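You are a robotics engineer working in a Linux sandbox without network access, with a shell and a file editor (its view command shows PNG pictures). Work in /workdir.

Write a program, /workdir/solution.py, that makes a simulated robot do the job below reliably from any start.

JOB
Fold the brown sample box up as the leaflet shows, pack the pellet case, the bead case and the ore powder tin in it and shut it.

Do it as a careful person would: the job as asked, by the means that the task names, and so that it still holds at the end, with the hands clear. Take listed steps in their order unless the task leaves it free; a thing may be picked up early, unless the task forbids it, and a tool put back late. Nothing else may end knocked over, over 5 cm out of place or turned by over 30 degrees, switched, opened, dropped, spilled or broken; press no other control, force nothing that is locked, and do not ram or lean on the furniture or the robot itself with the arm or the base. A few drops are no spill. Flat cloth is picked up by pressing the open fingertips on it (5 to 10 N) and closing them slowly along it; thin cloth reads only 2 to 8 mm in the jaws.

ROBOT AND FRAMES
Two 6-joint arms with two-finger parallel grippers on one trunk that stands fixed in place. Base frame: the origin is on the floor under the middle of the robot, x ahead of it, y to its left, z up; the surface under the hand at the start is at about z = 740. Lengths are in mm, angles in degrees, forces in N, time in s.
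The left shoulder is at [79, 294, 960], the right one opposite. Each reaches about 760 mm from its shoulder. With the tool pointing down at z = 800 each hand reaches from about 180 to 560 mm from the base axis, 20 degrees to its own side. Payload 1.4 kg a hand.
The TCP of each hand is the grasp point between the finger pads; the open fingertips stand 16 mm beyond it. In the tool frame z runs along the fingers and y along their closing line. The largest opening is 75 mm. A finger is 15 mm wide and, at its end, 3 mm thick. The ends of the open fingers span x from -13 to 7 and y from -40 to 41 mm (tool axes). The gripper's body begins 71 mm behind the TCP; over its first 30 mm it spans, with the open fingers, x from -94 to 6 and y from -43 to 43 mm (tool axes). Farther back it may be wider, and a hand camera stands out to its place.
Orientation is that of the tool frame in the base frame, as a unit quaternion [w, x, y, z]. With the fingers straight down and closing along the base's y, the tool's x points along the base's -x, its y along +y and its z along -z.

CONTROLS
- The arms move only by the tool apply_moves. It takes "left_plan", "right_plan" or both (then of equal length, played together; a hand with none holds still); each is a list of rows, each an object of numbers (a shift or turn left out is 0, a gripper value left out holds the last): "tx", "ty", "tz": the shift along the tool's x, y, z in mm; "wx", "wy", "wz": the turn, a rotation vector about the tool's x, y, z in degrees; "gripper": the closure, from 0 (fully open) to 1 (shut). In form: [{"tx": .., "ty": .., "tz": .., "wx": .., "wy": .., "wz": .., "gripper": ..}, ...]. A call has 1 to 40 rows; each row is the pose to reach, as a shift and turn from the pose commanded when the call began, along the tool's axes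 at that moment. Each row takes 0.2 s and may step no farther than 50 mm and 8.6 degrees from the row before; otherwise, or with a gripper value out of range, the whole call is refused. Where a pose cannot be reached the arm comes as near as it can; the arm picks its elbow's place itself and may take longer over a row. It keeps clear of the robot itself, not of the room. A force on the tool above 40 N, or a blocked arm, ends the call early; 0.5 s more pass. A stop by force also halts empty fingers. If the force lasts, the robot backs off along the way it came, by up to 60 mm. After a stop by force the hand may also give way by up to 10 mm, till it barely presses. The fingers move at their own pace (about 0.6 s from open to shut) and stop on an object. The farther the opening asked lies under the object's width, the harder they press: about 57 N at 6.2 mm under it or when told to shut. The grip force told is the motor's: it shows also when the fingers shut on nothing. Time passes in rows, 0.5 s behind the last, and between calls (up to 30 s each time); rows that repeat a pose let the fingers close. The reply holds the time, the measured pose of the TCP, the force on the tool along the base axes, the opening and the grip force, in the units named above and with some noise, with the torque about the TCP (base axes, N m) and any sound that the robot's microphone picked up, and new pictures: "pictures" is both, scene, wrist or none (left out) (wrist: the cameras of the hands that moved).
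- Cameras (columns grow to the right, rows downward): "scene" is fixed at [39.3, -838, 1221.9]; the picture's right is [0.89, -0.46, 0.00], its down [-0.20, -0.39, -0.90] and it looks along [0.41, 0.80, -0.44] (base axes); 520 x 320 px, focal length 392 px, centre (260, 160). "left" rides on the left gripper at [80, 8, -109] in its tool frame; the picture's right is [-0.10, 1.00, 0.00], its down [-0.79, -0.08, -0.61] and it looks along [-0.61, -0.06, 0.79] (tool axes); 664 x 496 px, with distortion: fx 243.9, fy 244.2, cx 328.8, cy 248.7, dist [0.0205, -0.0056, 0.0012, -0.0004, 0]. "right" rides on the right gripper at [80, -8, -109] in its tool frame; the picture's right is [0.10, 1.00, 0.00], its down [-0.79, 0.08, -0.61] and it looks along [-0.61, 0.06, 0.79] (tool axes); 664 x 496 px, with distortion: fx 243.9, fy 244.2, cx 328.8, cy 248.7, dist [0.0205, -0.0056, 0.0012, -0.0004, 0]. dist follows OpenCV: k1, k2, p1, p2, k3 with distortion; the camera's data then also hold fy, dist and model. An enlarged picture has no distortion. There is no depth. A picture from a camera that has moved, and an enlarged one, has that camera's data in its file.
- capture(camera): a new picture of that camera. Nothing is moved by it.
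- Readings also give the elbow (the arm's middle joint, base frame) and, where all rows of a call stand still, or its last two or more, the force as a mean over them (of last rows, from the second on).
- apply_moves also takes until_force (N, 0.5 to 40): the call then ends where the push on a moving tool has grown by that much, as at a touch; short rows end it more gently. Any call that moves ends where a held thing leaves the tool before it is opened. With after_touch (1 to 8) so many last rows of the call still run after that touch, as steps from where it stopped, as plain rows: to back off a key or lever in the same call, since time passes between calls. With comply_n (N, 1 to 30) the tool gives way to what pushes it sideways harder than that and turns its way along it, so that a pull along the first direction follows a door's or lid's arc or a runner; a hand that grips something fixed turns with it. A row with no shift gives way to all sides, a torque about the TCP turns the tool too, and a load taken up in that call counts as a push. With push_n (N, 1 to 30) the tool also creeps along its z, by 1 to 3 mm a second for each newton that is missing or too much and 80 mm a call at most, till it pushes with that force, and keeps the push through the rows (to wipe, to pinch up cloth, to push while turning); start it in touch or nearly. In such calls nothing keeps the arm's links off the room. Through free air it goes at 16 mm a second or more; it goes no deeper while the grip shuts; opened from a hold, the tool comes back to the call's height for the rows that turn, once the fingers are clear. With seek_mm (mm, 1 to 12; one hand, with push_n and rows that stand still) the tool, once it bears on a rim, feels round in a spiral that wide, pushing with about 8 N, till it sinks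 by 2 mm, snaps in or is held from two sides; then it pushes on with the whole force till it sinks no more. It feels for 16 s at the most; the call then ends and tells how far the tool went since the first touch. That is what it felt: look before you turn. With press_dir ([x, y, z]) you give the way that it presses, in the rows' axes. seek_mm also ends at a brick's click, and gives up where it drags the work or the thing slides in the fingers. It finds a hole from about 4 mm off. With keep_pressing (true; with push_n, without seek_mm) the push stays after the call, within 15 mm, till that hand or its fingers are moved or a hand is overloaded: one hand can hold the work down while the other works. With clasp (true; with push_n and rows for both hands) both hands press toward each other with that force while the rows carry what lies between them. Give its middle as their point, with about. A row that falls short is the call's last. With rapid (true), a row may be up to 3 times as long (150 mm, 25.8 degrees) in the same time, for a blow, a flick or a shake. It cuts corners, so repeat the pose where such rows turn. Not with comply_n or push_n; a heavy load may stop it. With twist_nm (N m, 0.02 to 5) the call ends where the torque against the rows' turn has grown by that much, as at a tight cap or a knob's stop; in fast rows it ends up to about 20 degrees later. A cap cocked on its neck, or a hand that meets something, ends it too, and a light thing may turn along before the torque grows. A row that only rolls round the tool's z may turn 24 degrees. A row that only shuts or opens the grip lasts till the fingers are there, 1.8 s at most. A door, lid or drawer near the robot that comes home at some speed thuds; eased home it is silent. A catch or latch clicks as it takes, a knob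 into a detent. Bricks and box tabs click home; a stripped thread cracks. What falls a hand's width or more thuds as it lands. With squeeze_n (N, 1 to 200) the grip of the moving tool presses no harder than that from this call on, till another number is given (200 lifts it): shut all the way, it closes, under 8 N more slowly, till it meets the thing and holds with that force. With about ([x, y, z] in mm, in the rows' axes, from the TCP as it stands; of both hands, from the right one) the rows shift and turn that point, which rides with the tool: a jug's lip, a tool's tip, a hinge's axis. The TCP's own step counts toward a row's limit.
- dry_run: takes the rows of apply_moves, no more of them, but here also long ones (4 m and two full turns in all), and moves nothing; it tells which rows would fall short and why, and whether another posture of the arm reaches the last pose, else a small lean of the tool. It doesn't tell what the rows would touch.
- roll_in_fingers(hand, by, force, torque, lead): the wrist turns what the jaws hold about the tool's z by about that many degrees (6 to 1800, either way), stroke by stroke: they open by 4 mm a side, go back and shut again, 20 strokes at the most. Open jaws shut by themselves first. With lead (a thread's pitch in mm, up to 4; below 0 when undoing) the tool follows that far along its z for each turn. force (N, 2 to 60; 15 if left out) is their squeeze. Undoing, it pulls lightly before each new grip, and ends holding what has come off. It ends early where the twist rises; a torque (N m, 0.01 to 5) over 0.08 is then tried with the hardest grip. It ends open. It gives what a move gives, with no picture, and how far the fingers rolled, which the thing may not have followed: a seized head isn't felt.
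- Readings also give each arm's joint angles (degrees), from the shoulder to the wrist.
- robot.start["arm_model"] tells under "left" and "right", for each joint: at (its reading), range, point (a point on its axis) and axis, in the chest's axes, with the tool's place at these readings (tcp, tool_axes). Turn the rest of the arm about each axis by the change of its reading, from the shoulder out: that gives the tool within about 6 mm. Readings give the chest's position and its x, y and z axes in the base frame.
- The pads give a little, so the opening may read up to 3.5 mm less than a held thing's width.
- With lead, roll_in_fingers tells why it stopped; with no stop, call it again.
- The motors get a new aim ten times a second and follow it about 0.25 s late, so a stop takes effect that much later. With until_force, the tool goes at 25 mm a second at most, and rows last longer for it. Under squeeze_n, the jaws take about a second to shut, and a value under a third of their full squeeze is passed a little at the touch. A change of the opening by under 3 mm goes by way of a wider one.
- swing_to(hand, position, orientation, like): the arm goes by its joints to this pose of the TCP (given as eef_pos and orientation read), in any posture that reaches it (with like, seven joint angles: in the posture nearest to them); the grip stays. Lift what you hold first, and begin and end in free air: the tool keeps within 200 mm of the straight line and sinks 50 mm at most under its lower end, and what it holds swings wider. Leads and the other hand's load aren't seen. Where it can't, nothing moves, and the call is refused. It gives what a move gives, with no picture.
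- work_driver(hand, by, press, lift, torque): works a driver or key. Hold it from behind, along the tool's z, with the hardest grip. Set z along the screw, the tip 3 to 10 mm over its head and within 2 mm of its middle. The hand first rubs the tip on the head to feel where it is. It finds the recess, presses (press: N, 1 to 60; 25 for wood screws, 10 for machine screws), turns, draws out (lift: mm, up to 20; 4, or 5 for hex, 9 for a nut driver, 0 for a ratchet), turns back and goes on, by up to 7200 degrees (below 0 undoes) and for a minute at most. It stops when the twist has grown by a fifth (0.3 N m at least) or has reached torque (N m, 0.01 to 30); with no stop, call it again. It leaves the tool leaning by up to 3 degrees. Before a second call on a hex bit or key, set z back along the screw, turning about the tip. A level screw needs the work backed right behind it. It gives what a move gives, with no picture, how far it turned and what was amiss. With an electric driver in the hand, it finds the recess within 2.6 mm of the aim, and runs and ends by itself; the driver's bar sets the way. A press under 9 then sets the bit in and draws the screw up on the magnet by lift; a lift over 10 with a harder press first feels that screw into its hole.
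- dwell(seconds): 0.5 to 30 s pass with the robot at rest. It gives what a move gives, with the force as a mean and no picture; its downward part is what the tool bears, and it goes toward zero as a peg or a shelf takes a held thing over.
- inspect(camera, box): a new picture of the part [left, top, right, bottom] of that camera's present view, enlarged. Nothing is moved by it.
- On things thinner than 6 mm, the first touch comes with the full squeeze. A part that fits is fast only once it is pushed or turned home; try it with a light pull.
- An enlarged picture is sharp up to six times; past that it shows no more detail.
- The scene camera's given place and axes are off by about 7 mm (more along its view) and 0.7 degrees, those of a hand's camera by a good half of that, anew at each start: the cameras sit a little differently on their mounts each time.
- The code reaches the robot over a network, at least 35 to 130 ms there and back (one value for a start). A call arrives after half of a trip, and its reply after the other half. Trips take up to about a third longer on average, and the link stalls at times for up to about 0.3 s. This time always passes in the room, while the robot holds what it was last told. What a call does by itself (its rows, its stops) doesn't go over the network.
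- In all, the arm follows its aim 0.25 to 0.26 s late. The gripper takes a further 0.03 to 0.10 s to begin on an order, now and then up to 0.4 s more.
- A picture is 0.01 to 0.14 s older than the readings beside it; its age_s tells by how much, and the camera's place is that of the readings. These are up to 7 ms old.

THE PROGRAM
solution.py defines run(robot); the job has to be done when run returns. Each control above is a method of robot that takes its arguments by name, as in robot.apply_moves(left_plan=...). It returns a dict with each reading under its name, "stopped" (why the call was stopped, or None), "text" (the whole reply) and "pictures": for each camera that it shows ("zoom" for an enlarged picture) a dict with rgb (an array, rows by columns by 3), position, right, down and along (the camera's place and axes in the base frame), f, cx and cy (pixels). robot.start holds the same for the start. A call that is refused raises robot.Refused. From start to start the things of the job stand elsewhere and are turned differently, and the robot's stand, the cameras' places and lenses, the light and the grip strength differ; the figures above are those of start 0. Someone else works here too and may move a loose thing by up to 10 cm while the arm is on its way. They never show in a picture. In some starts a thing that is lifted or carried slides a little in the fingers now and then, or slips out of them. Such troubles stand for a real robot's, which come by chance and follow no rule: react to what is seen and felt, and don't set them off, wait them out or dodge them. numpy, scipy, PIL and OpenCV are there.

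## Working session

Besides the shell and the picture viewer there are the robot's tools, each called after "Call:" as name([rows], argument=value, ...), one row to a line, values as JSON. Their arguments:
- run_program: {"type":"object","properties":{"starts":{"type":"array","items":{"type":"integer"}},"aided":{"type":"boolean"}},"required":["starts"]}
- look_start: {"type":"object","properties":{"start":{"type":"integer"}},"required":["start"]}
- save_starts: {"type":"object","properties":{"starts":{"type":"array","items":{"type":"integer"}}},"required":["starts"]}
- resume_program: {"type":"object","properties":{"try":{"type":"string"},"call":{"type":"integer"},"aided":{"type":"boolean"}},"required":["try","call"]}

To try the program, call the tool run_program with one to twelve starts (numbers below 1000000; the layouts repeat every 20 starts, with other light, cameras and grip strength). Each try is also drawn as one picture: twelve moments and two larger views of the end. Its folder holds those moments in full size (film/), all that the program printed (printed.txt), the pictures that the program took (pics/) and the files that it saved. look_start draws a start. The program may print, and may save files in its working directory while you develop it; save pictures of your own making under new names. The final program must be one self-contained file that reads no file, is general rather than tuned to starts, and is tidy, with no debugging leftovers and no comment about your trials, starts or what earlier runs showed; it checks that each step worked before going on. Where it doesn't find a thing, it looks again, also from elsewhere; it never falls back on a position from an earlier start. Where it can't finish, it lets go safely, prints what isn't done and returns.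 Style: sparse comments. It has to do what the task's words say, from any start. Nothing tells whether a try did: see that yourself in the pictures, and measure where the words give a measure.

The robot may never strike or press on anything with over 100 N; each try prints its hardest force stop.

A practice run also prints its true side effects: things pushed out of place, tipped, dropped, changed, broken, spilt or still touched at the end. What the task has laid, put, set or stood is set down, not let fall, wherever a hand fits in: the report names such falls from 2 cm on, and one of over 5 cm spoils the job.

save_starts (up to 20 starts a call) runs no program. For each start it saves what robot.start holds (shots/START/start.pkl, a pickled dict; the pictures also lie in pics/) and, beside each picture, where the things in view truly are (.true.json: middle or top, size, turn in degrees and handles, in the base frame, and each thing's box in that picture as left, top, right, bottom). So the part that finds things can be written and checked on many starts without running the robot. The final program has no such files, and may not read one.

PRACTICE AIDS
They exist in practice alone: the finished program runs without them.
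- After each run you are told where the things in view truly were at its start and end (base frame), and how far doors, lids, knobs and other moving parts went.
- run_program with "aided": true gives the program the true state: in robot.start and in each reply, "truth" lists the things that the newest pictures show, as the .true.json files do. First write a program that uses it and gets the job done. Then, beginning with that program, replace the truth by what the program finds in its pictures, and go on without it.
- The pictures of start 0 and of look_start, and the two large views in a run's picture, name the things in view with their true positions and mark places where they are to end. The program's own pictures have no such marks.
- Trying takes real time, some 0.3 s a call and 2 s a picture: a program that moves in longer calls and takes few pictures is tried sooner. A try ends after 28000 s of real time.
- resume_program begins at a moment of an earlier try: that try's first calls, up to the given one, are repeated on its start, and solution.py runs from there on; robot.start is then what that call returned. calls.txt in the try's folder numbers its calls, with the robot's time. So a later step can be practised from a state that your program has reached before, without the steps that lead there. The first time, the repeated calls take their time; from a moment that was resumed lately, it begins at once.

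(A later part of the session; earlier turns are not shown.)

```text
truly, parts that move: brown sample box front wall turns from 90 (shut) to 0 (open) degrees: -0 at the start, -0 to 90.5 on the way, 89.6 at the end; brown sample box right side turns from 90 (shut) to 0 (open) degrees: -0 at the start, -0 to 131 on the way, 90.5 at the end; brown sample box wall top turns from 90 (shut) to 0 (open) degrees: -0 at the start, -0.2 to 95.6 on the way, 79.2 at the end; brown sample box left side turns from 90 (shut) to 0 (open) degrees: -0 at the start, -0 to 137.1 on the way, 90.9 at the end; brown sample box right front ear turns from 90 (shut) to 0 (open) degrees: -0 at the start, -0 to 149.4 on the way, 89.6 at the end; brown sample box left front ear turns from 90 (shut) to 0 (open) degrees: -0 at the start, -1.8 to 150.8 on the way, 89.6 at the end; brown sample box inner wall turns from 90 (shut) to 0 (open) degrees: -0 at the start, -0 to 111.4 on the way, 99.9 at the end; brown sample box back wall turns from 90 (shut) to 0 (open) degrees: -0 at the start, -0.9 to 90.5 on the way, 87.9 at the end
While packing the cases: the left hand does not hold the pellet case.
The box is folded, packed and shut.

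start 67: the program ran to its end; ended at 581 s after 387 calls; force stops 0; side effects: none; picture: runs/081_start67/film.png
truly, at the start (base frame, mm): brown sample box middle [357.0, -219.0, 741.0], turned -175.0 degrees; pellet case middle [331.0, 34.0, 749.0], turned 32.0 degrees; brown sample box inside top [357.0, -221.0, 743.0], turned -175.0 degrees; bead case middle [441.0, 82.0, 749.0], turned -150.0 degrees; ore powder tin middle [549.0, 0.0, 749.0], turned -123.0 degrees; brown sample box right side middle [246.0, -228.0, 741.0], turned to 0.0 degrees (shut 90.0, open 0.0); brown sample box front wall middle [347.0, -104.0, 741.0], turned to -0.0 degrees (shut 90.0, open 0.0); brown sample box inner wall middle [342.0, -44.0, 741.0], turned to -0.0 degrees (shut 90.0, open 0.0); brown sample box back wall middle [366.0, -334.0, 741.0], turned to -0.0 degrees (shut 90.0, open 0.0); brown sample box left side middle [467.0, -210.0, 741.0], turned to -0.0 degrees (shut 90.0, open 0.0); brown sample box wall top middle [345.0, -74.0, 741.0], turned to -0.0 degrees (shut 90.0, open 0.0); brown sample box right front ear middle [237.0, -113.0, 741.0], turned to -0.0 degrees (shut 90.0, open 0.0); brown sample box right back ear middle [256.0, -343.0, 741.0], turned to 0.0 degrees (shut 90.0, open 0.0); brown sample box left front ear middle [457.0, -95.0, 741.0], turned to -0.0 degrees (shut 90.0, open 0.0); brown sample box left back ear middle [476.0, -324.0, 741.0], turned to 0.0 degrees (shut 90.0, open 0.0); sample box leaflet middle [625.0, -278.0, 885.0], turned -89.0 degrees
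truly, at the end (base frame, mm): brown sample box middle [357.0, -219.0, 741.0], turned -175.0 degrees; pellet case middle [515.0, 111.0, 749.0], turned 63.0 degrees; brown sample box inside top [357.0, -221.0, 743.0], turned -175.0 degrees; bead case middle [569.0, 69.0, 749.0], turned 111.0 degrees; ore powder tin middle [289.0, 25.0, 749.0], turned -71.0 degrees; brown sample box inner wall middle [342.0, -44.0, 741.0], turned to -0.0 degrees (shut 90.0, open 0.0); brown sample box wall top middle [345.0, -74.0, 741.0], turned to -0.0 degrees (shut 90.0, open 0.0); brown sample box front wall middle [347.0, -104.0, 741.0], turned to -0.0 degrees (shut 90.0, open 0.0); brown sample box right front ear middle [237.0, -113.0, 741.0], turned to -0.0 degrees (shut 90.0, open 0.0); brown sample box back wall middle [366.0, -334.0, 741.0], turned to -0.0 degrees (shut 90.0, open 0.0); brown sample box lid middle [376.0, -444.0, 741.0], turned to 0.0 degrees (shut 90.0, open 0.0); brown sample box left back ear middle [476.0, -324.0, 741.0], turned to 0.0 degrees (shut 90.0, open 0.0); brown sample box left lid wing middle [476.0, -439.0, 741.0], turned to 0.0 degrees (shut 90.0, open 0.0); brown sample box right back ear middle [256.0, -343.0, 741.0], turned to 0.0 degrees (shut 90.0, open 0.0); brown sample box left front ear middle [457.0, -95.0, 741.0], turned to -0.0 degrees (shut 90.0, open 0.0); brown sample box right lid wing middle [276.0, -456.0, 741.0], turned to 0.0 degrees (shut 90.0, open 0.0)
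truly, parts that move: brown sample box right side turns from 90 (shut) to 0 (open) degrees: 0 at the start, 0 to 0 on the way, 0 at the end; brown sample box front wall turns from 90 (shut) to 0 (open) degrees: -0 at the start, -0 to -0 on the way, -0 at the end; brown sample box inner wall turns from 90 (shut) to 0 (open) degrees: -0 at the start, -0 to -0 on the way, -0 at the end; brown sample box back wall turns from 90 (shut) to 0 (open) degrees: -0 at the start, -0 to -0 on the way, -0 at the end; brown sample box left side turns from 90 (shut) to 0 (open) degrees: -0 at the start, -0 to -0 on the way, -0 at the end; brown sample box wall top turns from 90 (shut) to 0 (open) degrees: -0 at the start, -0 to -0 on the way, -0 at the end; brown sample box right front ear turns from 90 (shut) to 0 (open) degrees: -0 at the start, -0 to -0 on the way, -0 at the end; brown sample box right back ear turns from 90 (shut) to 0 (open) degrees: 0 at the start, 0 to 0 on the way, 0 at the end
While making room: the left hand does not hold the ore powder tin.
While making room: the hand does not get at the ore powder tin.
While making room: the hand does not get at the ore powder tin.
While making room: an arm was held up.
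While making room: the hand does not get at the ore powder tin.

start 70: the program ran to its end; ended at 771 s after 391 calls; force stops 0; side effects: none; picture: runs/081_start70/film.png
truly, at the start (base frame, mm): brown sample box middle [349.0, -96.0, 741.0], turned -167.0 degrees; pellet case middle [454.0, 159.0, 749.0], turned -8.0 degrees; brown sample box inside top [349.0, -97.0, 743.0], turned -167.0 degrees; bead case middle [411.0, 248.0, 749.0], turned 130.0 degrees; ore powder tin middle [585.0, 148.0, 749.0], turned -171.0 degrees; brown sample box right front ear middle [215.0, -9.0, 741.0], turned to -0.0 degrees (shut 90.0, open 0.0); brown sample box right side middle [241.0, -121.0, 741.0], turned to 0.0 degrees (shut 90.0, open 0.0); brown sample box front wall middle [322.0, 17.0, 741.0], turned to -0.0 degrees (shut 90.0, open 0.0); brown sample box wall top middle [315.0, 46.0, 741.0], turned to -0.0 degrees (shut 90.0, open 0.0); brown sample box inner wall middle [308.0, 75.0, 741.0], turned to -0.0 degrees (shut 90.0, open 0.0); brown sample box left front ear middle [430.0, 42.0, 741.0], turned to -0.0 degrees (shut 90.0, open 0.0); brown sample box right back ear middle [268.0, -233.0, 741.0], turned to 0.0 degrees (shut 90.0, open 0.0); brown sample box left side middle [456.0, -70.0, 741.0], turned to -0.0 degrees (shut 90.0, open 0.0); brown sample box back wall middle [375.0, -208.0, 741.0], turned to -0.0 degrees (shut 90.0, open 0.0); brown sample box left back ear middle [483.0, -182.0, 741.0], turned to 0.0 degrees (shut 90.0, open 0.0); brown sample box right lid wing middle [304.0, -342.0, 741.0], turned to 0.0 degrees (shut 90.0, open 0.0)
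truly, at the end (base frame, mm): brown sample box middle [403.0, -98.0, 741.0], turned -180.0 degrees; brown sample box wall top middle [403.0, -12.0, 795.0], turned to 79.4 degrees (shut 90.0, open 0.0); brown sample box right front ear middle [348.0, -13.0, 768.0], turned to 89.6 degrees (shut 90.0, open 0.0); brown sample box front wall middle [403.0, -9.0, 768.0], turned to 89.6 degrees (shut 90.0, open 0.0); brown sample box inner wall middle [403.0, -16.0, 770.0], turned to 99.7 degrees (shut 90.0, open 0.0); brown sample box lid flap middle [403.0, -20.0, 766.0], turned to 85.6 degrees (shut 90.0, open 0.0); brown sample box right back ear middle [350.0, -184.0, 768.0], turned to 89.5 degrees (shut 90.0, open 0.0); brown sample box back wall middle [404.0, -188.0, 768.0], turned to 87.9 degrees (shut 90.0, open 0.0); brown sample box lid middle [404.0, -105.0, 791.0], turned to 94.3 degrees (shut 90.0, open 0.0); brown sample box right side middle [320.0, -99.0, 768.0], turned to 90.7 degrees (shut 90.0, open 0.0); chute middle [378.0, -673.0, 765.0], turned 90.0 degrees; brown sample box right lid wing middle [325.0, -103.0, 771.0], turned to 93.1 degrees (shut 90.0, open 0.0); chute middle [293.0, -673.0, 765.0], turned -90.0 degrees; brown sample box left side middle [487.0, -97.0, 768.0], turned to 90.9 degrees (shut 90.0, open 0.0); chute middle [378.0, -721.0, 765.0], turned -90.0 degrees; chute middle [293.0, -721.0, 765.0], turned -90.0 degrees
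truly, parts that move: brown sample box right front ear turns from 90 (shut) to 0 (open) degrees: -0 at the start, -0 to 149.9 on the way, 89.6 at the end; brown sample box right side turns from 90 (shut) to 0 (open) degrees: 0 at the start, 0 to 130.8 on the way, 90.7 at the end; brown sample box front wall turns from 90 (shut) to 0 (open) degrees: -0 at the start, -0 to 90.5 on the way, 89.6 at the end; brown sample box wall top turns from 90 (shut) to 0 (open) degrees: -0 at the start, -0.2 to 97.7 on the way, 79.4 at the end; brown sample box inner wall turns from 90 (shut) to 0 (open) degrees: -0 at the start, -0 to 110.8 on the way, 99.7 at the end; brown sample box left front ear turns from 90 (shut) to 0 (open) degrees: -0 at the start, -2.2 to 151.6 on the way, 89.6 at the end; brown sample box right back ear turns from 90 (shut) to 0 (open) degrees: 0 at the start, 0 to 169.8 on the way, 89.5 at the end; brown sample box left side turns from 90 (shut) to 0 (open) degrees: -0 at the start, -0 to 137.6 on the way, 90.9 at the end
The box is folded, packed and shut.

start 74: the program ran to its end; ended at 854 s after 431 calls; force stops 0; side effects: none; picture: runs/081_start74/film.png
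truly, at the start (base frame, mm): brown sample box middle [463.0, -212.0, 741.0], turned -175.0 degrees; pellet case middle [642.0, 76.0, 749.0], turned 87.0 degrees; brown sample box inside top [464.0, -214.0, 743.0], turned -175.0 degrees; bead case middle [344.0, 21.0, 749.0], turned 95.0 degrees; ore powder tin middle [525.0, 55.0, 749.0], turned 178.0 degrees; brown sample box inner wall middle [449.0, -38.0, 741.0], turned to -0.0 degrees (shut 90.0, open 0.0); brown sample box right front ear middle [344.0, -107.0, 741.0], turned to -0.0 degrees (shut 90.0, open 0.0); brown sample box right side middle [353.0, -221.0, 741.0], turned to -0.0 degrees (shut 90.0, open 0.0); brown sample box wall top middle [452.0, -67.0, 741.0], turned to -0.0 degrees (shut 90.0, open 0.0); brown sample box front wall middle [454.0, -97.0, 741.0], turned to -0.0 degrees (shut 90.0, open 0.0); brown sample box right back ear middle [363.0, -336.0, 741.0], turned to 0.0 degrees (shut 90.0, open 0.0); brown sample box left front ear middle [564.0, -89.0, 741.0], turned to -0.0 degrees (shut 90.0, open 0.0); brown sample box back wall middle [473.0, -328.0, 741.0], turned to -0.0 degrees (shut 90.0, open 0.0); brown sample box left side middle [574.0, -203.0, 741.0], turned to -0.0 degrees (shut 90.0, open 0.0); clean marker middle [323.0, 450.0, 749.0], turned -90.0 degrees; brown sample box right lid wing middle [382.0, -449.0, 741.0], turned to 0.0 degrees (shut 90.0, open 0.0)
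truly, at the end (base frame, mm): brown sample box middle [410.0, -99.0, 741.0], turned 179.0 degrees; brown sample box wall top middle [412.0, -13.0, 795.0], turned to 80.3 degrees (shut 90.0, open 0.0); brown sample box front wall middle [412.0, -9.0, 768.0], turned to 89.6 degrees (shut 90.0, open 0.0); brown sample box inner wall middle [412.0, -16.0, 769.0], turned to 98.9 degrees (shut 90.0, open 0.0); brown sample box lid flap middle [412.0, -21.0, 766.0], turned to 85.8 degrees (shut 90.0, open 0.0); clean marker middle [323.0, 450.0, 749.0], turned -90.0 degrees; brown sample box back wall middle [408.0, -189.0, 768.0], turned to 88.1 degrees (shut 90.0, open 0.0); brown sample box right back ear middle [354.0, -183.0, 768.0], turned to 89.5 degrees (shut 90.0, open 0.0); brown sample box right side middle [327.0, -97.0, 768.0], turned to 90.8 degrees (shut 90.0, open 0.0); brown sample box right lid wing middle [331.0, -101.0, 770.0], turned to 91.7 degrees (shut 90.0, open 0.0); brown sample box lid middle [410.0, -105.0, 791.0], turned to 94.0 degrees (shut 90.0, open 0.0); cloth tray middle [506.0, 429.0, 755.0], turned -90.0 degrees; brown sample box left side middle [494.0, -101.0, 768.0], turned to 90.9 degrees (shut 90.0, open 0.0); sample box leaflet middle [676.0, -230.0, 885.0], turned -90.0 degrees; chute middle [343.0, -773.0, 765.0], turned -90.0 degrees; chute middle [428.0, -773.0, 765.0], turned 90.0 degrees
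truly, parts that move: brown sample box inner wall turns from 90 (shut) to 0 (open) degrees: -0 at the start, -0 to 110.8 on the way, 98.9 at the end; brown sample box right front ear turns from 90 (shut) to 0 (open) degrees: -0 at the start, -0 to 146.7 on the way, 89.6 at the end; brown sample box right side turns from 90 (shut) to 0 (open) degrees: -0 at the start, -0 to 131.3 on the way, 90.8 at the end; brown sample box wall top turns from 90 (shut) to 0 (open) degrees: -0 at the start, -0.2 to 96.3 on the way, 80.3 at the end; brown sample box front wall turns from 90 (shut) to 0 (open) degrees: -0 at the start, -0 to 90.5 on the way, 89.6 at the end; brown sample box right back ear turns from 90 (shut) to 0 (open) degrees: 0 at the start, -0.1 to 170.1 on the way, 89.5 at the end; brown sample box left front ear turns from 90 (shut) to 0 (open) degrees: -0 at the start, -1.9 to 151.1 on the way, 89.6 at the end; brown sample box back wall turns from 90 (shut) to 0 (open) degrees: -0 at the start, -1.3 to 88.1 on the way, 88.1 at the end
The box is folded, packed and shut.

start 76: the program ran to its end; ended at 941 s after 470 calls; force stops 0; side effects: none; picture: runs/081_start76/film.png
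truly, at the start (base frame, mm): brown sample box middle [345.0, -245.0, 741.0], turned 163.0 degrees; pellet case middle [291.0, 183.0, 749.0], turned -133.0 degrees; brown sample box inside top [344.0, -246.0, 743.0], turned 163.0 degrees; bead case middle [463.0, 26.0, 749.0], turned 105.0 degrees; ore powder tin middle [279.0, 1.0, 749.0], turned 12.0 degrees; brown sample box right side middle [239.0, -212.0, 741.0], turned to -0.0 degrees (shut 90.0, open 0.0); brown sample box right front ear middle [273.0, -102.0, 741.0], turned to -0.0 degrees (shut 90.0, open 0.0); brown sample box inner wall middle [396.0, -77.0, 741.0], turned to -0.0 degrees (shut 90.0, open 0.0); brown sample box front wall middle [379.0, -134.0, 741.0], turned to -0.0 degrees (shut 90.0, open 0.0); brown sample box wall top middle [388.0, -106.0, 741.0], turned to -0.0 degrees (shut 90.0, open 0.0); brown sample box right back ear middle [205.0, -322.0, 741.0], turned to 0.0 degrees (shut 90.0, open 0.0); brown sample box back wall middle [311.0, -355.0, 741.0], turned to -0.0 degrees (shut 90.0, open 0.0); brown sample box left side middle [451.0, -277.0, 741.0], turned to -0.0 degrees (shut 90.0, open 0.0); sample box leaflet middle [576.0, -230.0, 885.0], turned -90.0 degrees; brown sample box left front ear middle [484.0, -167.0, 741.0], turned to -0.0 degrees (shut 90.0, open 0.0); brown sample box left back ear middle [417.0, -387.0, 741.0], turned to 0.0 degrees (shut 90.0, open 0.0)
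truly, at the end (base frame, mm): brown sample box middle [384.0, -99.0, 741.0], turned -179.0 degrees; brown sample box wall top middle [382.0, -13.0, 795.0], turned to 80.6 degrees (shut 90.0, open 0.0); brown sample box right front ear middle [328.0, -14.0, 768.0], turned to 89.6 degrees (shut 90.0, open 0.0); brown sample box front wall middle [382.0, -10.0, 768.0], turned to 89.5 degrees (shut 90.0, open 0.0); brown sample box inner wall middle [383.0, -17.0, 769.0], turned to 98.6 degrees (shut 90.0, open 0.0); brown sample box lid flap middle [383.0, -21.0, 766.0], turned to 85.7 degrees (shut 90.0, open 0.0); cloth tray middle [406.0, 429.0, 755.0], turned -90.0 degrees; brown sample box back wall middle [385.0, -189.0, 768.0], turned to 88.0 degrees (shut 90.0, open 0.0); brown sample box right back ear middle [331.0, -186.0, 768.0], turned to 89.5 degrees (shut 90.0, open 0.0); sample box leaflet middle [579.0, -230.0, 885.0], turned -90.0 degrees; brown sample box lid middle [384.0, -106.0, 791.0], turned to 94.1 degrees (shut 90.0, open 0.0); brown sample box right side middle [300.0, -101.0, 768.0], turned to 90.6 degrees (shut 90.0, open 0.0); brown sample box right lid wing middle [305.0, -105.0, 770.0], turned to 92.5 degrees (shut 90.0, open 0.0); brown sample box left side middle [468.0, -98.0, 768.0], turned to 90.6 degrees (shut 90.0, open 0.0); chute middle [328.0, -773.0, 765.0], turned 90.0 degrees; chute middle [243.0, -773.0, 765.0], turned -90.0 degrees
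truly, parts that move: brown sample box right side turns from 90 (shut) to 0 (open) degrees: -0 at the start, -0 to 130.3 on the way, 90.6 at the end; brown sample box right front ear turns from 90 (shut) to 0 (open) degrees: -0 at the start, -0 to 151 on the way, 89.6 at the end; brown sample box inner wall turns from 90 (shut) to 0 (open) degrees: -0 at the start, -0 to 111.4 on the way, 98.6 at the end; brown sample box front wall turns from 90 (shut) to 0 (open) degrees: -0 at the start, -0.1 to 90.5 on the way, 89.5 at the end; brown sample box wall top turns from 90 (shut) to 0 (open) degrees: -0 at the start, -0.2 to 97.5 on the way, 80.6 at the end; brown sample box right back ear turns from 90 (shut) to 0 (open) degrees: 0 at the start, -0.1 to 170.7 on the way, 89.5 at the end; brown sample box back wall turns from 90 (shut) to 0 (open) degrees: -0 at the start, -0.9 to 90.5 on the way, 88 at the end; brown sample box left side turns from 90 (shut) to 0 (open) degrees: -0 at the start, -0 to 137.5 on the way, 90.6 at the end
While packing the cases: the left hand does not hold the pellet case.
The box is folded, packed and shut.

start 79: the program ran to its end; ended at 850 s after 437 calls; force stops 0; side effects: none; picture: runs/081_start79/film.png
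truly, at the start (base frame, mm): brown sample box middle [435.0, -233.0, 741.0], turned -171.0 degrees; pellet case middle [390.0, 97.0, 749.0], turned -116.0 degrees; brown sample box inside top [436.0, -234.0, 743.0], turned -171.0 degrees; bead case middle [388.0, 12.0, 749.0], turned -63.0 degrees; ore powder tin middle [627.0, -16.0, 749.0], turned -22.0 degrees; brown sample box right side middle [326.0, -250.0, 741.0], turned to -0.0 degrees (shut 90.0, open 0.0); brown sample box right front ear middle [308.0, -137.0, 741.0], turned to -0.0 degrees (shut 90.0, open 0.0); brown sample box front wall middle [417.0, -118.0, 741.0], turned to -0.0 degrees (shut 90.0, open 0.0); brown sample box wall top middle [412.0, -89.0, 741.0], turned to -0.0 degrees (shut 90.0, open 0.0); brown sample box inner wall middle [408.0, -60.0, 741.0], turned to -0.0 degrees (shut 90.0, open 0.0); brown sample box right back ear middle [344.0, -364.0, 741.0], turned to 0.0 degrees (shut 90.0, open 0.0); brown sample box back wall middle [453.0, -347.0, 741.0], turned to -0.0 degrees (shut 90.0, open 0.0); brown sample box left side middle [545.0, -215.0, 741.0], turned to -0.0 degrees (shut 90.0, open 0.0); brown sample box left front ear middle [526.0, -102.0, 741.0], turned to -0.0 degrees (shut 90.0, open 0.0); brown sample box left back ear middle [563.0, -329.0, 741.0], turned to 0.0 degrees (shut 90.0, open 0.0); brown sample box right lid wing middle [373.0, -475.0, 741.0], turned to 0.0 degrees (shut 90.0, open 0.0)
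truly, at the end (base frame, mm): brown sample box middle [386.0, -105.0, 741.0], turned 177.0 degrees; brown sample box wall top middle [391.0, -19.0, 795.0], turned to 79.7 degrees (shut 90.0, open 0.0); brown sample box front wall middle [391.0, -16.0, 768.0], turned to 89.6 degrees (shut 90.0, open 0.0); brown sample box inner wall middle [391.0, -23.0, 770.0], turned to 99.4 degrees (shut 90.0, open 0.0); clean marker middle [323.0, 400.0, 749.0], turned -90.0 degrees; brown sample box lid flap middle [390.0, -27.0, 766.0], turned to 85.8 degrees (shut 90.0, open 0.0); brown sample box back wall middle [382.0, -195.0, 768.0], turned to 88.1 degrees (shut 90.0, open 0.0); cloth tray middle [506.0, 379.0, 755.0], turned -90.0 degrees; brown sample box right side middle [303.0, -101.0, 768.0], turned to 91.0 degrees (shut 90.0, open 0.0); brown sample box lid middle [386.0, -112.0, 791.0], turned to 94.1 degrees (shut 90.0, open 0.0); brown sample box right lid wing middle [308.0, -105.0, 770.0], turned to 92.2 degrees (shut 90.0, open 0.0); brown sample box left side middle [470.0, -109.0, 768.0], turned to 89.6 degrees (shut 90.0, open 0.0); sample box leaflet middle [680.0, -282.0, 885.0], turned -90.0 degrees
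truly, parts that move: brown sample box right side turns from 90 (shut) to 0 (open) degrees: -0 at the start, -0 to 127.7 on the way, 91 at the end; brown sample box right front ear turns from 90 (shut) to 0 (open) degrees: -0 at the start, -0 to 151.7 on the way, 89.6 at the end; brown sample box front wall turns from 90 (shut) to 0 (open) degrees: -0 at the start, -0 to 90.5 on the way, 89.6 at the end; brown sample box wall top turns from 90 (shut) to 0 (open) degrees: -0 at the start, -0.3 to 96.4 on the way, 79.7 at the end; brown sample box inner wall turns from 90 (shut) to 0 (open) degrees: -0 at the start, -0 to 111.7 on the way, 99.4 at the end; brown sample box right back ear turns from 90 (shut) to 0 (open) degrees: 0 at the start, -1.4 to 170.9 on the way, 89.5 at the end; brown sample box back wall turns from 90 (shut) to 0 (open) degrees: -0 at the start, -1.7 to 88.1 on the way, 88.1 at the end; brown sample box left side turns from 90 (shut) to 0 (open) degrees: -0 at the start, -0 to 136.9 on the way, 89.6 at the end
The box is folded, packed and shut.

start 83: the program ran to its end; ended at 865 s after 443 calls; force stops 0; side effects: none; picture: runs/081_start83/film.png
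truly, at the start (base frame, mm): brown sample box middle [512.0, -112.0, 741.0], turned 178.0 degrees; pellet case middle [517.0, 240.0, 749.0], turned 109.0 degrees; brown sample box inside top [512.0, -113.0, 743.0], turned 178.0 degrees; bead case middle [412.0, 196.0, 749.0], turned 153.0 degrees; ore powder tin middle [668.0, 239.0, 749.0], turned 126.0 degrees; brown sample box right side middle [402.0, -108.0, 741.0], turned to -0.0 degrees (shut 90.0, open 0.0); brown sample box right front ear middle [405.0, 7.0, 741.0], turned to -0.0 degrees (shut 90.0, open 0.0); clean marker middle [373.0, 550.0, 749.0], turned -90.0 degrees; brown sample box right back ear middle [398.0, -223.0, 741.0], turned to 0.0 degrees (shut 90.0, open 0.0); brown sample box front wall middle [516.0, 4.0, 741.0], turned to -0.0 degrees (shut 90.0, open 0.0); brown sample box wall top middle [517.0, 34.0, 741.0], turned to -0.0 degrees (shut 90.0, open 0.0); brown sample box inner wall middle [518.0, 63.0, 741.0], turned to -0.0 degrees (shut 90.0, open 0.0); brown sample box back wall middle [508.0, -227.0, 741.0], turned to -0.0 degrees (shut 90.0, open 0.0); brown sample box right lid wing middle [405.0, -338.0, 741.0], turned to 0.0 degrees (shut 90.0, open 0.0); cloth tray middle [556.0, 529.0, 755.0], turned -90.0 degrees; brown sample box left side middle [623.0, -115.0, 741.0], turned to -0.0 degrees (shut 90.0, open 0.0)
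truly, at the end (base frame, mm): brown sample box middle [391.0, -84.0, 741.0], turned -178.0 degrees; brown sample box wall top middle [389.0, 2.0, 795.0], turned to 79.9 degrees (shut 90.0, open 0.0); brown sample box right front ear middle [334.0, 1.0, 768.0], turned to 89.6 degrees (shut 90.0, open 0.0); brown sample box front wall middle [389.0, 6.0, 768.0], turned to 89.6 degrees (shut 90.0, open 0.0); brown sample box inner wall middle [389.0, -1.0, 770.0], turned to 99.2 degrees (shut 90.0, open 0.0); brown sample box lid flap middle [389.0, -6.0, 766.0], turned to 85.7 degrees (shut 90.0, open 0.0); brown sample box right back ear middle [339.0, -171.0, 768.0], turned to 89.5 degrees (shut 90.0, open 0.0); brown sample box back wall middle [393.0, -174.0, 768.0], turned to 88.0 degrees (shut 90.0, open 0.0); brown sample box right side middle [307.0, -86.0, 768.0], turned to 90.7 degrees (shut 90.0, open 0.0); brown sample box lid middle [391.0, -90.0, 791.0], turned to 94.2 degrees (shut 90.0, open 0.0); brown sample box right lid wing middle [313.0, -90.0, 770.0], turned to 92.8 degrees (shut 90.0, open 0.0); chute middle [393.0, -673.0, 765.0], turned -90.0 degrees; brown sample box left side middle [475.0, -81.0, 768.0], turned to 90.7 degrees (shut 90.0, open 0.0); chute middle [478.0, -673.0, 765.0], turned 90.0 degrees; chute middle [393.0, -721.0, 765.0], turned -90.0 degrees; clean marker middle [373.0, 550.0, 749.0], turned -90.0 degrees
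truly, parts that move: brown sample box right side turns from 90 (shut) to 0 (open) degrees: -0 at the start, -0 to 126.9 on the way, 90.7 at the end; brown sample box right front ear turns from 90 (shut) to 0 (open) degrees: -0 at the start, -0 to 148.7 on the way, 89.6 at the end; brown sample box right back ear turns from 90 (shut) to 0 (open) degrees: 0 at the start, 0 to 170.1 on the way, 89.5 at the end; brown sample box front wall turns from 90 (shut) to 0 (open) degrees: -0 at the start, -0 to 90.5 on the way, 89.6 at the end; brown sample box wall top turns from 90 (shut) to 0 (open) degrees: -0 at the start, -0.3 to 97.5 on the way, 79.9 at the end; brown sample box inner wall turns from 90 (shut) to 0 (open) degrees: -0 at the start, -0 to 110.9 on the way, 99.2 at the end; brown sample box back wall turns from 90 (shut) to 0 (open) degrees: -0 at the start, -1.7 to 90.5 on the way, 88 at the end; brown sample box right lid wing turns from 90 (shut) to 0 (open) degrees: 0 at the start, 0 to 172 on the way, 92.8 at the end
The box is folded, packed and shut.

start 97: the program ran to its end; ended at 863 s after 437 calls; force stops 0; side effects: none; picture: runs/081_start97/film.png
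truly, at the start (base frame, mm): brown sample box middle [321.0, -139.0, 741.0], turned 171.0 degrees; pellet case middle [332.0, 177.0, 749.0], turned 163.0 degrees; brown sample box inside top [321.0, -140.0, 743.0], turned 171.0 degrees; bead case middle [510.0, 249.0, 749.0], turned 22.0 degrees; ore powder tin middle [579.0, 148.0, 749.0], turned 98.0 degrees; brown sample box inner wall middle [348.0, 34.0, 741.0], turned to -0.0 degrees (shut 90.0, open 0.0); brown sample box right side middle [211.0, -121.0, 741.0], turned to -0.0 degrees (shut 90.0, open 0.0); brown sample box front wall middle [339.0, -24.0, 741.0], turned to -0.0 degrees (shut 90.0, open 0.0); brown sample box wall top middle [344.0, 5.0, 741.0], turned to -0.0 degrees (shut 90.0, open 0.0); brown sample box left side middle [430.0, -156.0, 741.0], turned to -0.0 degrees (shut 90.0, open 0.0); brown sample box right front ear middle [230.0, -8.0, 741.0], turned to -0.0 degrees (shut 90.0, open 0.0); brown sample box back wall middle [303.0, -253.0, 741.0], turned to -0.0 degrees (shut 90.0, open 0.0); brown sample box right back ear middle [194.0, -235.0, 741.0], turned to 0.0 degrees (shut 90.0, open 0.0); brown sample box left front ear middle [448.0, -42.0, 741.0], turned to -0.0 degrees (shut 90.0, open 0.0); sample box leaflet middle [577.0, -130.0, 885.0], turned -90.0 degrees; brown sample box left back ear middle [412.0, -269.0, 741.0], turned to 0.0 degrees (shut 90.0, open 0.0)
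truly, at the end (base frame, mm): brown sample box middle [377.0, -96.0, 741.0], turned -178.0 degrees; brown sample box wall top middle [375.0, -10.0, 795.0], turned to 79.9 degrees (shut 90.0, open 0.0); brown sample box front wall middle [375.0, -7.0, 768.0], turned to 89.6 degrees (shut 90.0, open 0.0); brown sample box inner wall middle [375.0, -14.0, 770.0], turned to 99.2 degrees (shut 90.0, open 0.0); brown sample box lid flap middle [375.0, -19.0, 766.0], turned to 85.6 degrees (shut 90.0, open 0.0); brown sample box back wall middle [380.0, -186.0, 768.0], turned to 88.0 degrees (shut 90.0, open 0.0); brown sample box lid middle [377.0, -103.0, 791.0], turned to 94.3 degrees (shut 90.0, open 0.0); brown sample box right side middle [294.0, -99.0, 768.0], turned to 91.0 degrees (shut 90.0, open 0.0); chute middle [328.0, -673.0, 765.0], turned 90.0 degrees; brown sample box right lid wing middle [299.0, -103.0, 770.0], turned to 92.3 degrees (shut 90.0, open 0.0); chute middle [243.0, -673.0, 765.0], turned -90.0 degrees; brown sample box left side middle [461.0, -94.0, 768.0], turned to 90.7 degrees (shut 90.0, open 0.0); chute middle [328.0, -721.0, 765.0], turned -90.0 degrees; chute middle [243.0, -721.0, 765.0], turned -90.0 degrees; sample box leaflet middle [577.0, -130.0, 885.0], turned -90.0 degrees; cloth tray middle [406.0, 529.0, 755.0], turned -90.0 degrees
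truly, parts that move: brown sample box inner wall turns from 90 (shut) to 0 (open) degrees: -0 at the start, -0 to 111.2 on the way, 99.2 at the end; brown sample box right side turns from 90 (shut) to 0 (open) degrees: -0 at the start, -0 to 129.7 on the way, 91 at the end; brown sample box front wall turns from 90 (shut) to 0 (open) degrees: -0 at the start, -0 to 90.5 on the way, 89.6 at the end; brown sample box wall top turns from 90 (shut) to 0 (open) degrees: -0 at the start, -0.4 to 96.7 on the way, 79.9 at the end; brown sample box left side turns from 90 (shut) to 0 (open) degrees: -0 at the start, -0 to 137.3 on the way, 90.7 at the end; brown sample box right front ear turns from 90 (shut) to 0 (open) degrees: -0 at the start, -0.2 to 148 on the way, 89.6 at the end; brown sample box back wall turns from 90 (shut) to 0 (open) degrees: -0 at the start, -0.8 to 90.5 on the way, 88 at the end; brown sample box right back ear turns from 90 (shut) to 0 (open) degrees: 0 at the start, -0.2 to 172 on the way, 89.5 at the end
The box is folded, packed and shut.

start 92: the program ran to its end; ended at 787 s after 406 calls; force stops 0; side effects: none; picture: runs/081_start92/film.png
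truly, at the start (base frame, mm): brown sample box middle [419.0, -179.0, 741.0], turned 173.0 degrees; pellet case middle [314.0, 36.0, 749.0], turned -47.0 degrees; brown sample box inside top [419.0, -181.0, 743.0], turned 173.0 degrees; bead case middle [362.0, 129.0, 749.0], turned -61.0 degrees; ore powder tin middle [546.0, 137.0, 749.0], turned -141.0 degrees; brown sample box right side middle [309.0, -165.0, 741.0], turned to -0.0 degrees (shut 90.0, open 0.0); brown sample box right back ear middle [295.0, -279.0, 741.0], turned to 0.0 degrees (shut 90.0, open 0.0); brown sample box back wall middle [404.0, -294.0, 741.0], turned to -0.0 degrees (shut 90.0, open 0.0); brown sample box right front ear middle [324.0, -51.0, 741.0], turned to -0.0 degrees (shut 90.0, open 0.0); brown sample box front wall middle [433.0, -64.0, 741.0], turned to -0.0 degrees (shut 90.0, open 0.0); brown sample box inner wall middle [441.0, -5.0, 741.0], turned to -0.0 degrees (shut 90.0, open 0.0); brown sample box wall top middle [437.0, -35.0, 741.0], turned to -0.0 degrees (shut 90.0, open 0.0); brown sample box left side middle [529.0, -193.0, 741.0], turned to -0.0 degrees (shut 90.0, open 0.0); brown sample box right lid wing middle [291.0, -395.0, 741.0], turned to 0.0 degrees (shut 90.0, open 0.0); brown sample box left back ear middle [514.0, -307.0, 741.0], turned to 0.0 degrees (shut 90.0, open 0.0); brown sample box lid middle [390.0, -404.0, 741.0], turned to 0.0 degrees (shut 90.0, open 0.0)
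truly, at the end (base frame, mm): brown sample box middle [405.0, -103.0, 741.0], turned 177.0 degrees; brown sample box wall top middle [410.0, -17.0, 795.0], turned to 79.8 degrees (shut 90.0, open 0.0); brown sample box right front ear middle [355.0, -14.0, 768.0], turned to 89.6 degrees (shut 90.0, open 0.0); brown sample box front wall middle [410.0, -14.0, 768.0], turned to 89.6 degrees (shut 90.0, open 0.0); brown sample box inner wall middle [409.0, -21.0, 770.0], turned to 99.3 degrees (shut 90.0, open 0.0); brown sample box lid flap middle [409.0, -26.0, 766.0], turned to 85.5 degrees (shut 90.0, open 0.0); brown sample box back wall middle [400.0, -193.0, 768.0], turned to 87.8 degrees (shut 90.0, open 0.0); clean marker middle [323.0, 450.0, 749.0], turned -90.0 degrees; brown sample box right side middle [321.0, -99.0, 768.0], turned to 90.5 degrees (shut 90.0, open 0.0); brown sample box right lid wing middle [326.0, -103.0, 770.0], turned to 92.1 degrees (shut 90.0, open 0.0); brown sample box lid middle [405.0, -110.0, 791.0], turned to 94.4 degrees (shut 90.0, open 0.0); cloth tray middle [506.0, 429.0, 755.0], turned -90.0 degrees; brown sample box left side middle [489.0, -108.0, 768.0], turned to 90.9 degrees (shut 90.0, open 0.0); sample box leaflet middle [676.0, -256.0, 885.0], turned -91.0 degrees; chute middle [343.0, -773.0, 765.0], turned -90.0 degrees; chute middle [428.0, -773.0, 765.0], turned 90.0 degrees
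truly, parts that move: brown sample box right side turns from 90 (shut) to 0 (open) degrees: -0 at the start, -0 to 132.5 on the way, 90.5 at the end; brown sample box right back ear turns from 90 (shut) to 0 (open) degrees: 0 at the start, 0 to 170.8 on the way, 89.5 at the end; brown sample box back wall turns from 90 (shut) to 0 (open) degrees: -0 at the start, -0.8 to 90.5 on the way, 87.8 at the end; brown sample box right front ear turns from 90 (shut) to 0 (open) degrees: -0 at the start, -0 to 148.1 on the way, 89.6 at the end; brown sample box front wall turns from 90 (shut) to 0 (open) degrees: -0 at the start, -0 to 90.6 on the way, 89.6 at the end; brown sample box inner wall turns from 90 (shut) to 0 (open) degrees: -0 at the start, -0 to 110.9 on the way, 99.3 at the end; brown sample box wall top turns from 90 (shut) to 0 (open) degrees: -0 at the start, -0.2 to 94.9 on the way, 79.8 at the end; brown sample box left side turns from 90 (shut) to 0 (open) degrees: -0 at the start, -0 to 136.9 on the way, 90.9 at the end
The box is folded, packed and shut.

start 89: the program ran to its end; ended at 906 s after 455 calls; force stops 0; side effects: none; picture: runs/081_start89/film.png
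truly, at the start (base frame, mm): brown sample box middle [405.0, -250.0, 741.0], turned -177.0 degrees; pellet case middle [389.0, 143.0, 749.0], turned 17.0 degrees; brown sample box inside top [405.0, -252.0, 743.0], turned -177.0 degrees; bead case middle [364.0, 65.0, 749.0], turned 177.0 degrees; ore powder tin middle [519.0, 47.0, 749.0], turned 83.0 degrees; brown sample box front wall middle [398.0, -134.0, 741.0], turned to -0.0 degrees (shut 90.0, open 0.0); clean marker middle [273.0, 450.0, 749.0], turned -90.0 degrees; brown sample box right front ear middle [288.0, -141.0, 741.0], turned to -0.0 degrees (shut 90.0, open 0.0); brown sample box wall top middle [397.0, -105.0, 741.0], turned to -0.0 degrees (shut 90.0, open 0.0); brown sample box inner wall middle [395.0, -75.0, 741.0], turned to -0.0 degrees (shut 90.0, open 0.0); brown sample box right side middle [294.0, -256.0, 741.0], turned to -0.0 degrees (shut 90.0, open 0.0); cloth tray middle [456.0, 429.0, 755.0], turned -90.0 degrees; brown sample box left front ear middle [509.0, -129.0, 741.0], turned to -0.0 degrees (shut 90.0, open 0.0); brown sample box left side middle [515.0, -244.0, 741.0], turned to -0.0 degrees (shut 90.0, open 0.0); sample box leaflet middle [613.0, -235.0, 885.0], turned -87.0 degrees; brown sample box back wall middle [411.0, -366.0, 741.0], turned to -0.0 degrees (shut 90.0, open 0.0)
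truly, at the end (base frame, mm): brown sample box middle [395.0, -117.0, 741.0], turned 177.0 degrees; brown sample box wall top middle [399.0, -31.0, 795.0], turned to 87.1 degrees (shut 90.0, open 0.0); brown sample box front wall middle [399.0, -28.0, 768.0], turned to 89.5 degrees (shut 90.0, open 0.0); brown sample box inner wall middle [399.0, -35.0, 769.0], turned to 92.1 degrees (shut 90.0, open 0.0); brown sample box lid flap middle [399.0, -40.0, 769.0], turned to 86.4 degrees (shut 90.0, open 0.0); brown sample box back wall middle [390.0, -207.0, 768.0], turned to 87.7 degrees (shut 90.0, open 0.0); clean marker middle [273.0, 450.0, 749.0], turned -90.0 degrees; brown sample box right side middle [311.0, -113.0, 768.0], turned to 90.9 degrees (shut 90.0, open 0.0); cloth tray middle [456.0, 429.0, 755.0], turned -90.0 degrees; brown sample box right lid wing middle [316.0, -117.0, 772.0], turned to 92.7 degrees (shut 90.0, open 0.0); brown sample box lid middle [394.0, -124.0, 793.0], turned to 93.4 degrees (shut 90.0, open 0.0); sample box leaflet middle [613.0, -235.0, 885.0], turned -87.0 degrees; brown sample box left side middle [478.0, -122.0, 768.0], turned to 90.8 degrees (shut 90.0, open 0.0); chute middle [293.0, -773.0, 765.0], turned -90.0 degrees; chute middle [378.0, -773.0, 765.0], turned 90.0 degrees; chute middle [293.0, -821.0, 765.0], turned -90.0 degrees
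truly, parts that move: brown sample box front wall turns from 90 (shut) to 0 (open) degrees: -0 at the start, -0 to 90.5 on the way, 89.5 at the end; brown sample box right front ear turns from 90 (shut) to 0 (open) degrees: -0 at the start, -0 to 150.2 on the way, 89.6 at the end; brown sample box wall top turns from 90 (shut) to 0 (open) degrees: -0 at the start, -0.3 to 96.5 on the way, 87.1 at the end; brown sample box inner wall turns from 90 (shut) to 0 (open) degrees: -0 at the start, -0 to 110.6 on the way, 92.1 at the end; brown sample box right side turns from 90 (shut) to 0 (open) degrees: -0 at the start, -0 to 127.7 on the way, 90.9 at the end; brown sample box left front ear turns from 90 (shut) to 0 (open) degrees: -0 at the start, -2.1 to 149.6 on the way, 89.6 at the end; brown sample box left side turns from 90 (shut) to 0 (open) degrees: -0 at the start, -0 to 137.9 on the way, 90.8 at the end; brown sample box back wall turns from 90 (shut) to 0 (open) degrees: -0 at the start, -0.8 to 90.5 on the way, 87.7 at the end
The box is folded, packed and shut.
```

```bash
cd /workdir; sed -n 1,75p runs/081_start67/all.txt | cut -c1-150
```

```text
== look_round #0 t0 10:50:24 
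calib [ 332.8 -217.7    4.4] miss [0.2 0.1 0.4 0.5 0.3 0.3 0.3 0.3] 1s
calib [ 332.8 -217.6    4.4] miss [0.2 0.1 0.4 0.5 0.3 0.3 0.3 0.4] 1s
#20 t28 pellet case [309.  35.   0.] e [-22.   1.] uv [ -4.5 253.6]
#20 t28 bead case [420.6  80.6  30. ] e [-20.4  -1.4] uv [110.2 290.6]
#20 t28 ore powder tin [525.4  -1.    0. ] e [-23.6  -1. ] uv [208.5 201.3]
== clear_room #20 t28 10:51:19 [ 529.5 -275.   740. ]
#21 t38 travel:1019 l [ -5.5 253.4  89.6] e [-1.  -0.2 -0.4] r0 F [-0. -0.  0.] w 74.9 g 0 ft [ 2. -3. -0.]
#23 t39 pellet case [307.   36.4   0. ] e [-24.    2.4] uv [ -6.4 255.2]
#24 t41 carry:1624 l [ -7.1 255.6   5.9] e [-0.7  0.4 -0.1] r0 F [ 1. -1. -4.] w 74.9 g 0 ft [ 2. -1.  0.]
#25 t44 carry:1625 l [ -8.3 256.1   4.2] e [-1.9  0.9 -1.8] r0 F [ 0. -0. -2.] w 49.5 g 30 ft [0. 0. 1.]
#26 t47 carry:1635 l [182.9 314.5  31.1] e [-3.8  0.2 -2.9] r1 F [-0.  1.  1.] w 49.5 g 30 ft [-6.  2. -0.]
#27 t48 carry:1639 l [185.  313.6  14.4] e [-1.7 -0.7 -0.6] r0 F [ 1. -0. -3.] w 49.5 g 30 ft [0. 0. 0.]
#28 t50 carry:1640 l [179.4 316.8   2.3] e [-7.3  2.5 -2.7] r1 F [ 1. -0. -4.] w 49.5 g 30 ft [-2.  0.  3.]
#29 t52 carry:1643 l [185.3 314.4  92.7] e [-1.4  0.2 -4.3] r1 F [-1.  0.  3.] w 63.6 g 0 ft [ 3. -0. -2.]
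#31 t53 pellet case [491.  110.6   0. ] e [-24.   -0.4] uv [182.7 315.2]
#32 t54 travel:1018 l [143.4 319.3  94.6] e [-0.3  1.7 -2.4] r1 F [ 0. -0.  1.] w 63.6 g 0 ft [ 5. -2. -1.]
#33 t58 travel:1019 l [110.2 291.4  89.5] e [-0.1  0.8 -0.5] r0 F [ 0.  0. -0.] w 74.5 g 0 ft [1. 1. 0.]
#35 t59 bead case [418.6  82.6  30. ] e [-22.4   0.6] uv [108.4 292.8]
#36 t61 carry:1624 l [107.8 294.1   6.1] e [-0.6  1.3  0.1] r0 F [ 1. -0. -2.] w 74.5 g 0 ft [-2.  2.  1.]
#37 t64 carry:1625 l [107.  294.5   4.3] e [-1.4  1.7 -1.7] r0 F [ 0. -0. -2.] w 48.4 g 30 ft [0. 1. 0.]
#38 t69 carry:1635 l [242.9 263.5  34.9] e [-0.2 -1.3  0.9] r1 F [-1.  0.  2.] w 48.4 g 30 ft [-9.  3.  0.]
#39 t70 carry:1639 l [238.2 266.5   7.6] e [-4.9  1.6 -7.4] r1 F [-1.  0.  2.] w 48.4 g 30 ft [ 2. -1.  0.]
#40 t72 carry:1640 l [238.5 265.6   1. ] e [-4.5  0.8 -4. ] r1 F [-0.  0. -2.] w 48.4 g 30 ft [-3.  2.  3.]
#41 t74 carry:1643 l [244.2 263.4  95.1] e [ 1.2 -1.4 -1.9] r3 F [-0.  0.  1.] w 62.4 g 0 ft [ 4. -2. -0.]
#43 t75 bead case [554.4  62.   19.5] e [-14.6  -7. ] uv [242.2 261.9]
#44 t77 travel:1018 l [141.8 273.4  99.2] e [1.6 0.7 2.2] r0 F [ 0. -0. -1.] w 62.4 g 0 ft [ 5. -3.  1.]
#45 t84 travel:1019 l [134.3 208.1  90.8] e [1.4 0.4 0.8] r0 F [0. 0. 1.] w 74.9 g 0 ft [-1.  3.  1.]
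#46 t85 travel:1021 l [206.4 201.6  85.6] e [-4.1 -0.2 -4.4] r1 F [-1.  0.  0.] w 74.9 g 0 ft [-6.  5. -2.]
#48 t86 ore powder tin [525.   -0.2   0. ] e [-24.   -0.2] uv [208.2 202.1]
#49 t89 carry:1624 l [209.9 201.4   8.5] e [-0.2 -1.2  2.5] r0 F [ 1. -1. -3.] w 74.9 g 0 ft [ 0. -0.  0.]
#50 t91 carry:1625 l [209.1 202.3   5.2] e [-1.1 -0.3 -0.8] r0 F [ 1. -0. -2.] w 49.5 g 29 ft [-1.  1.  2.]
#51 t95 carry:1635 l [148.  227.5  31.1] e [-3.4  2.  -2.9] r1 F [-0.  0.  1.] w 49.5 g 29 ft [-5.  4.  0.]
#52 t96 carry:1639 l [149.  226.6  13.7] e [-2.5  1.  -1.3] r0 F [ 1. -1. -2.] w 49.5 g 29 ft [-1. -1.  0.]
#53 t98 carry:1640 l [146.6 227.8   6.5] e [-4.9  2.3  1.5] r1 F [ 2. -2. -6.] w 49.5 g 30 ft [-2. -0.  5.]
#54 t100 carry:1643 l [149.9 226.7  92.9] e [-1.5  1.1 -4.1] r0 F [-2.  2.  4.] w 63.6 g 0 ft [-2.  1. -2.]
#56 t101 ore powder tin [462.6  22.    0. ] e [-25.4   2. ] uv [147.7 229. ]
#57 t102 travel:1018 l [138.7 229.2  95.7] e [ 2.   2.5 -1.3] r0 F [-0. -0.  1.] w 63.6 g 0 ft [ 5. -3. -1.]
#58 t104 travel:1019 l [135.6 230.   89.9] e [ 1.1  1.2 -0.1] r0 F [ 0. -0. -0.] w 74.5 g 0 ft [ 2. -1. -1.]
#59 t104 travel:1021 l [147.6 225.2  90.5] e [-1.6 -2.5  0.5] r0 F [-0.  0. -0.] w 74.5 g 0 ft [-5.  2.  0.]
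#61 t105 ore powder tin [462.  21.   0.] e [-26.   1.] uv [147. 228.]
#62 t108 carry:1624 l [148.2 226.8   7. ] e [-0.4  0.1  1. ] r0 F [ 2. -2. -4.] w 74.5 g 0 ft [ 0. -0.  1.]
#63 t110 carry:1625 l [147.4 227.5   5.3] e [-1.2  0.7 -0.7] r0 F [ 1. -1. -3.] w 49.5 g 30 ft [-2.  2.  1.]
   #64 send:333 >> stopped in row 8 (left hand): the held thing left the tool; the commanded pose is now the measured one []
#65 t113 carry:1635 l [108.1 257.5  32.8] e [-0.8 -1.4 -1.2] r0 F [-1.  1.  3.] w 0.0 g 30 ft [-0. -1. -2.]
#66 t114 check_grip:1231 l [108.1 257.5  32.8] e [-0.8 -1.4 -1.2] r0 F [-1.  1.  3.] w 0.0 g 30 ft [-1.  0. -1.]
PRINT While making room: the left hand does not hold the ore powder tin.
#67 t116 loosen:1087 l [109.4 257.   33. ] e [ 1.3 -0.5  0.2] r0 F [ 0. -0. -1.] w 25.0 g 0 ft [-2.  1. -0.]
#67 t116 loosen:1087 r [  24.2 -158.9  177.3] e [-0.5  0.2 -0.4] r0 F [-0.  0.  1.] w 74.9 g 0 ft [ 3. -1.  1.]
#68 t117 rise:955 l [106.9 258.1 128.8] e [-1.1  0.6 -1.2] r0 F [-2.  1.  4.] w 25.0 g 0 ft [-1.  1. -2.]
== clear_room #68 t117 10:52:59 [ 529.5 -275.   740. ]
#69 t119 travel:1019 l [134.6 227.7  90.5] e [ 0.1 -0.1  0.5] r0 F [ 1. -0. -1.] w 74.9 g 0 ft [-3.  2. -1.]
#70 t120 travel:1021 l [147.2 224.5  90.1] e [-1.4 -2.3  0.1] r0 F [-0.  0.  0.] w 74.9 g 0 ft [-4.  1. -0.]
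#72 t121 ore powder tin [435.8  28.4   0. ] e [-27.2   2.4] uv [121.4 237.4]
#73 t123 travel:1018 l [135.5 231.1  85.4] e [ 1.   3.3 -4.6] r1 F [-0. -0.  1.] w 74.9 g 0 ft [ 6. -3. -0.]
#74 t124 travel:1019 l [124.2 236.5  88. ] e [ 1.2  0.4 -2. ] r0 F [-0. -0.  1.] w 74.9 g 0 ft [ 3. -2. -1.]
#76 t125 ore powder tin [437.   27.6   0. ] e [-26.    1.6] uv [122.6 236.5]
#77 t127 carry:1624 l [125.7 235.8   7.5] e [1.6 0.6 1.5] r0 F [ 2. -2. -4.] w 74.9 g 0 ft [ 1. -0.  2.]
#78 t130 carry:1625 l [125.2 235.9   5.8] e [ 1.1  0.7 -0.2] r0 F [ 1. -1. -3.] w 49.1 g 30 ft [-1.  0.  2.]
#79 t131 carry:1635 l [ 91.3 260.2  32.8] e [-2.6  0.2 -1.2] r1 F [ 0. -1.  0.] w 49.1 g 30 ft [ 3. -2. -2.]
#80 t132 carry:1639 l [ 92.6 260.3  14.1] e [-1.3  0.3 -0.9] r0 F [ 1. -2. -4.] w 49.1 g 31 ft [-0.  0.  1.]
#81 t134 carry:1640 l [ 90.8 261.6   6.8] e [-3.1  1.6  1.8] r1 F [ 3. -3. -8.] w 49.1 g 30 ft [-0. -0.  4.]
#82 t136 carry:1643 l [ 94.5 259.1  96.7] e [ 0.6 -0.9 -0.3] r0 F [-1.  1.  3.] w 63.2 g 0 ft [ 0.  0. -2.]
#84 t138 ore powder tin [402.   51.6   0. ] e [-25.    1.6] uv [ 89.5 263.1]
#85 t139 travel:1019 l [ 92.  261.6  90. ] e [ 1.  -0.2  0. ] r0 F [ 1. -1. -2.] w 74.9 g 0 ft [ 2. -2.  1.]
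#87 t140 ore powder tin [401.  52.   0.] e [-26.   2.] uv [ 88.5 263.6]
#88 t143 carry:1624 l [ 89.9 262.1   7.1] e [-0.2 -0.1  1.1] r0 F [ 2. -2. -5.] w 74.9 g 0 ft [ 0. -0.  1.]
#89 t145 carry:1625 l [ 90.  263.    6.5] e [-0.   0.7  0.5] r0 F [ 2. -2. -4.] w 49.1 g 30 ft [0. 0. 1.]
#90 t146 carry:1635 l [ 64.2 280.6  33.4] e [-0.9  3.4 -0.6] r1 F [ 0. -1.  0.] w 49.1 g 30 ft [ 2. -1. -2.]
#91 t147 carry:1639 l [ 63.4 278.8  14.6] e [-1.7  1.6 -0.4] r0 F [ 2. -2. -5.] w 49.1 g 30 ft [ 2.  0. -0.]
#92 t149 carry:1640 l [ 63.4 277.5   6.4] e [-1.7  0.3  1.4] r0 F [ 2. -2. -8.] w 49.1 g 30 ft [-1. -0.  5.]
#93 t152 carry:1643 l [ 65. 276.  97.] e [-0.1 -1.3  0. ] r0 F [-1.  1.  3.] w 63.2 g 0 ft [ 3. -2. -2.]
#95 t153 ore powder tin [374.6  65.6   0. ] e [-24.4   2.6] uv [ 63.2 279.1]
#96 t154 travel:1019 l [ 65.6 276.8  91. ] e [ 0.9 -1.1  1. ] r0 F [ 2. -2. -4.] w 74.9 g 0 ft [-1. -0.  2.]
#98 t155 ore powder tin [374.   66.2   0. ] e [-25.    3.2] uv [ 62.7 279.8]
```

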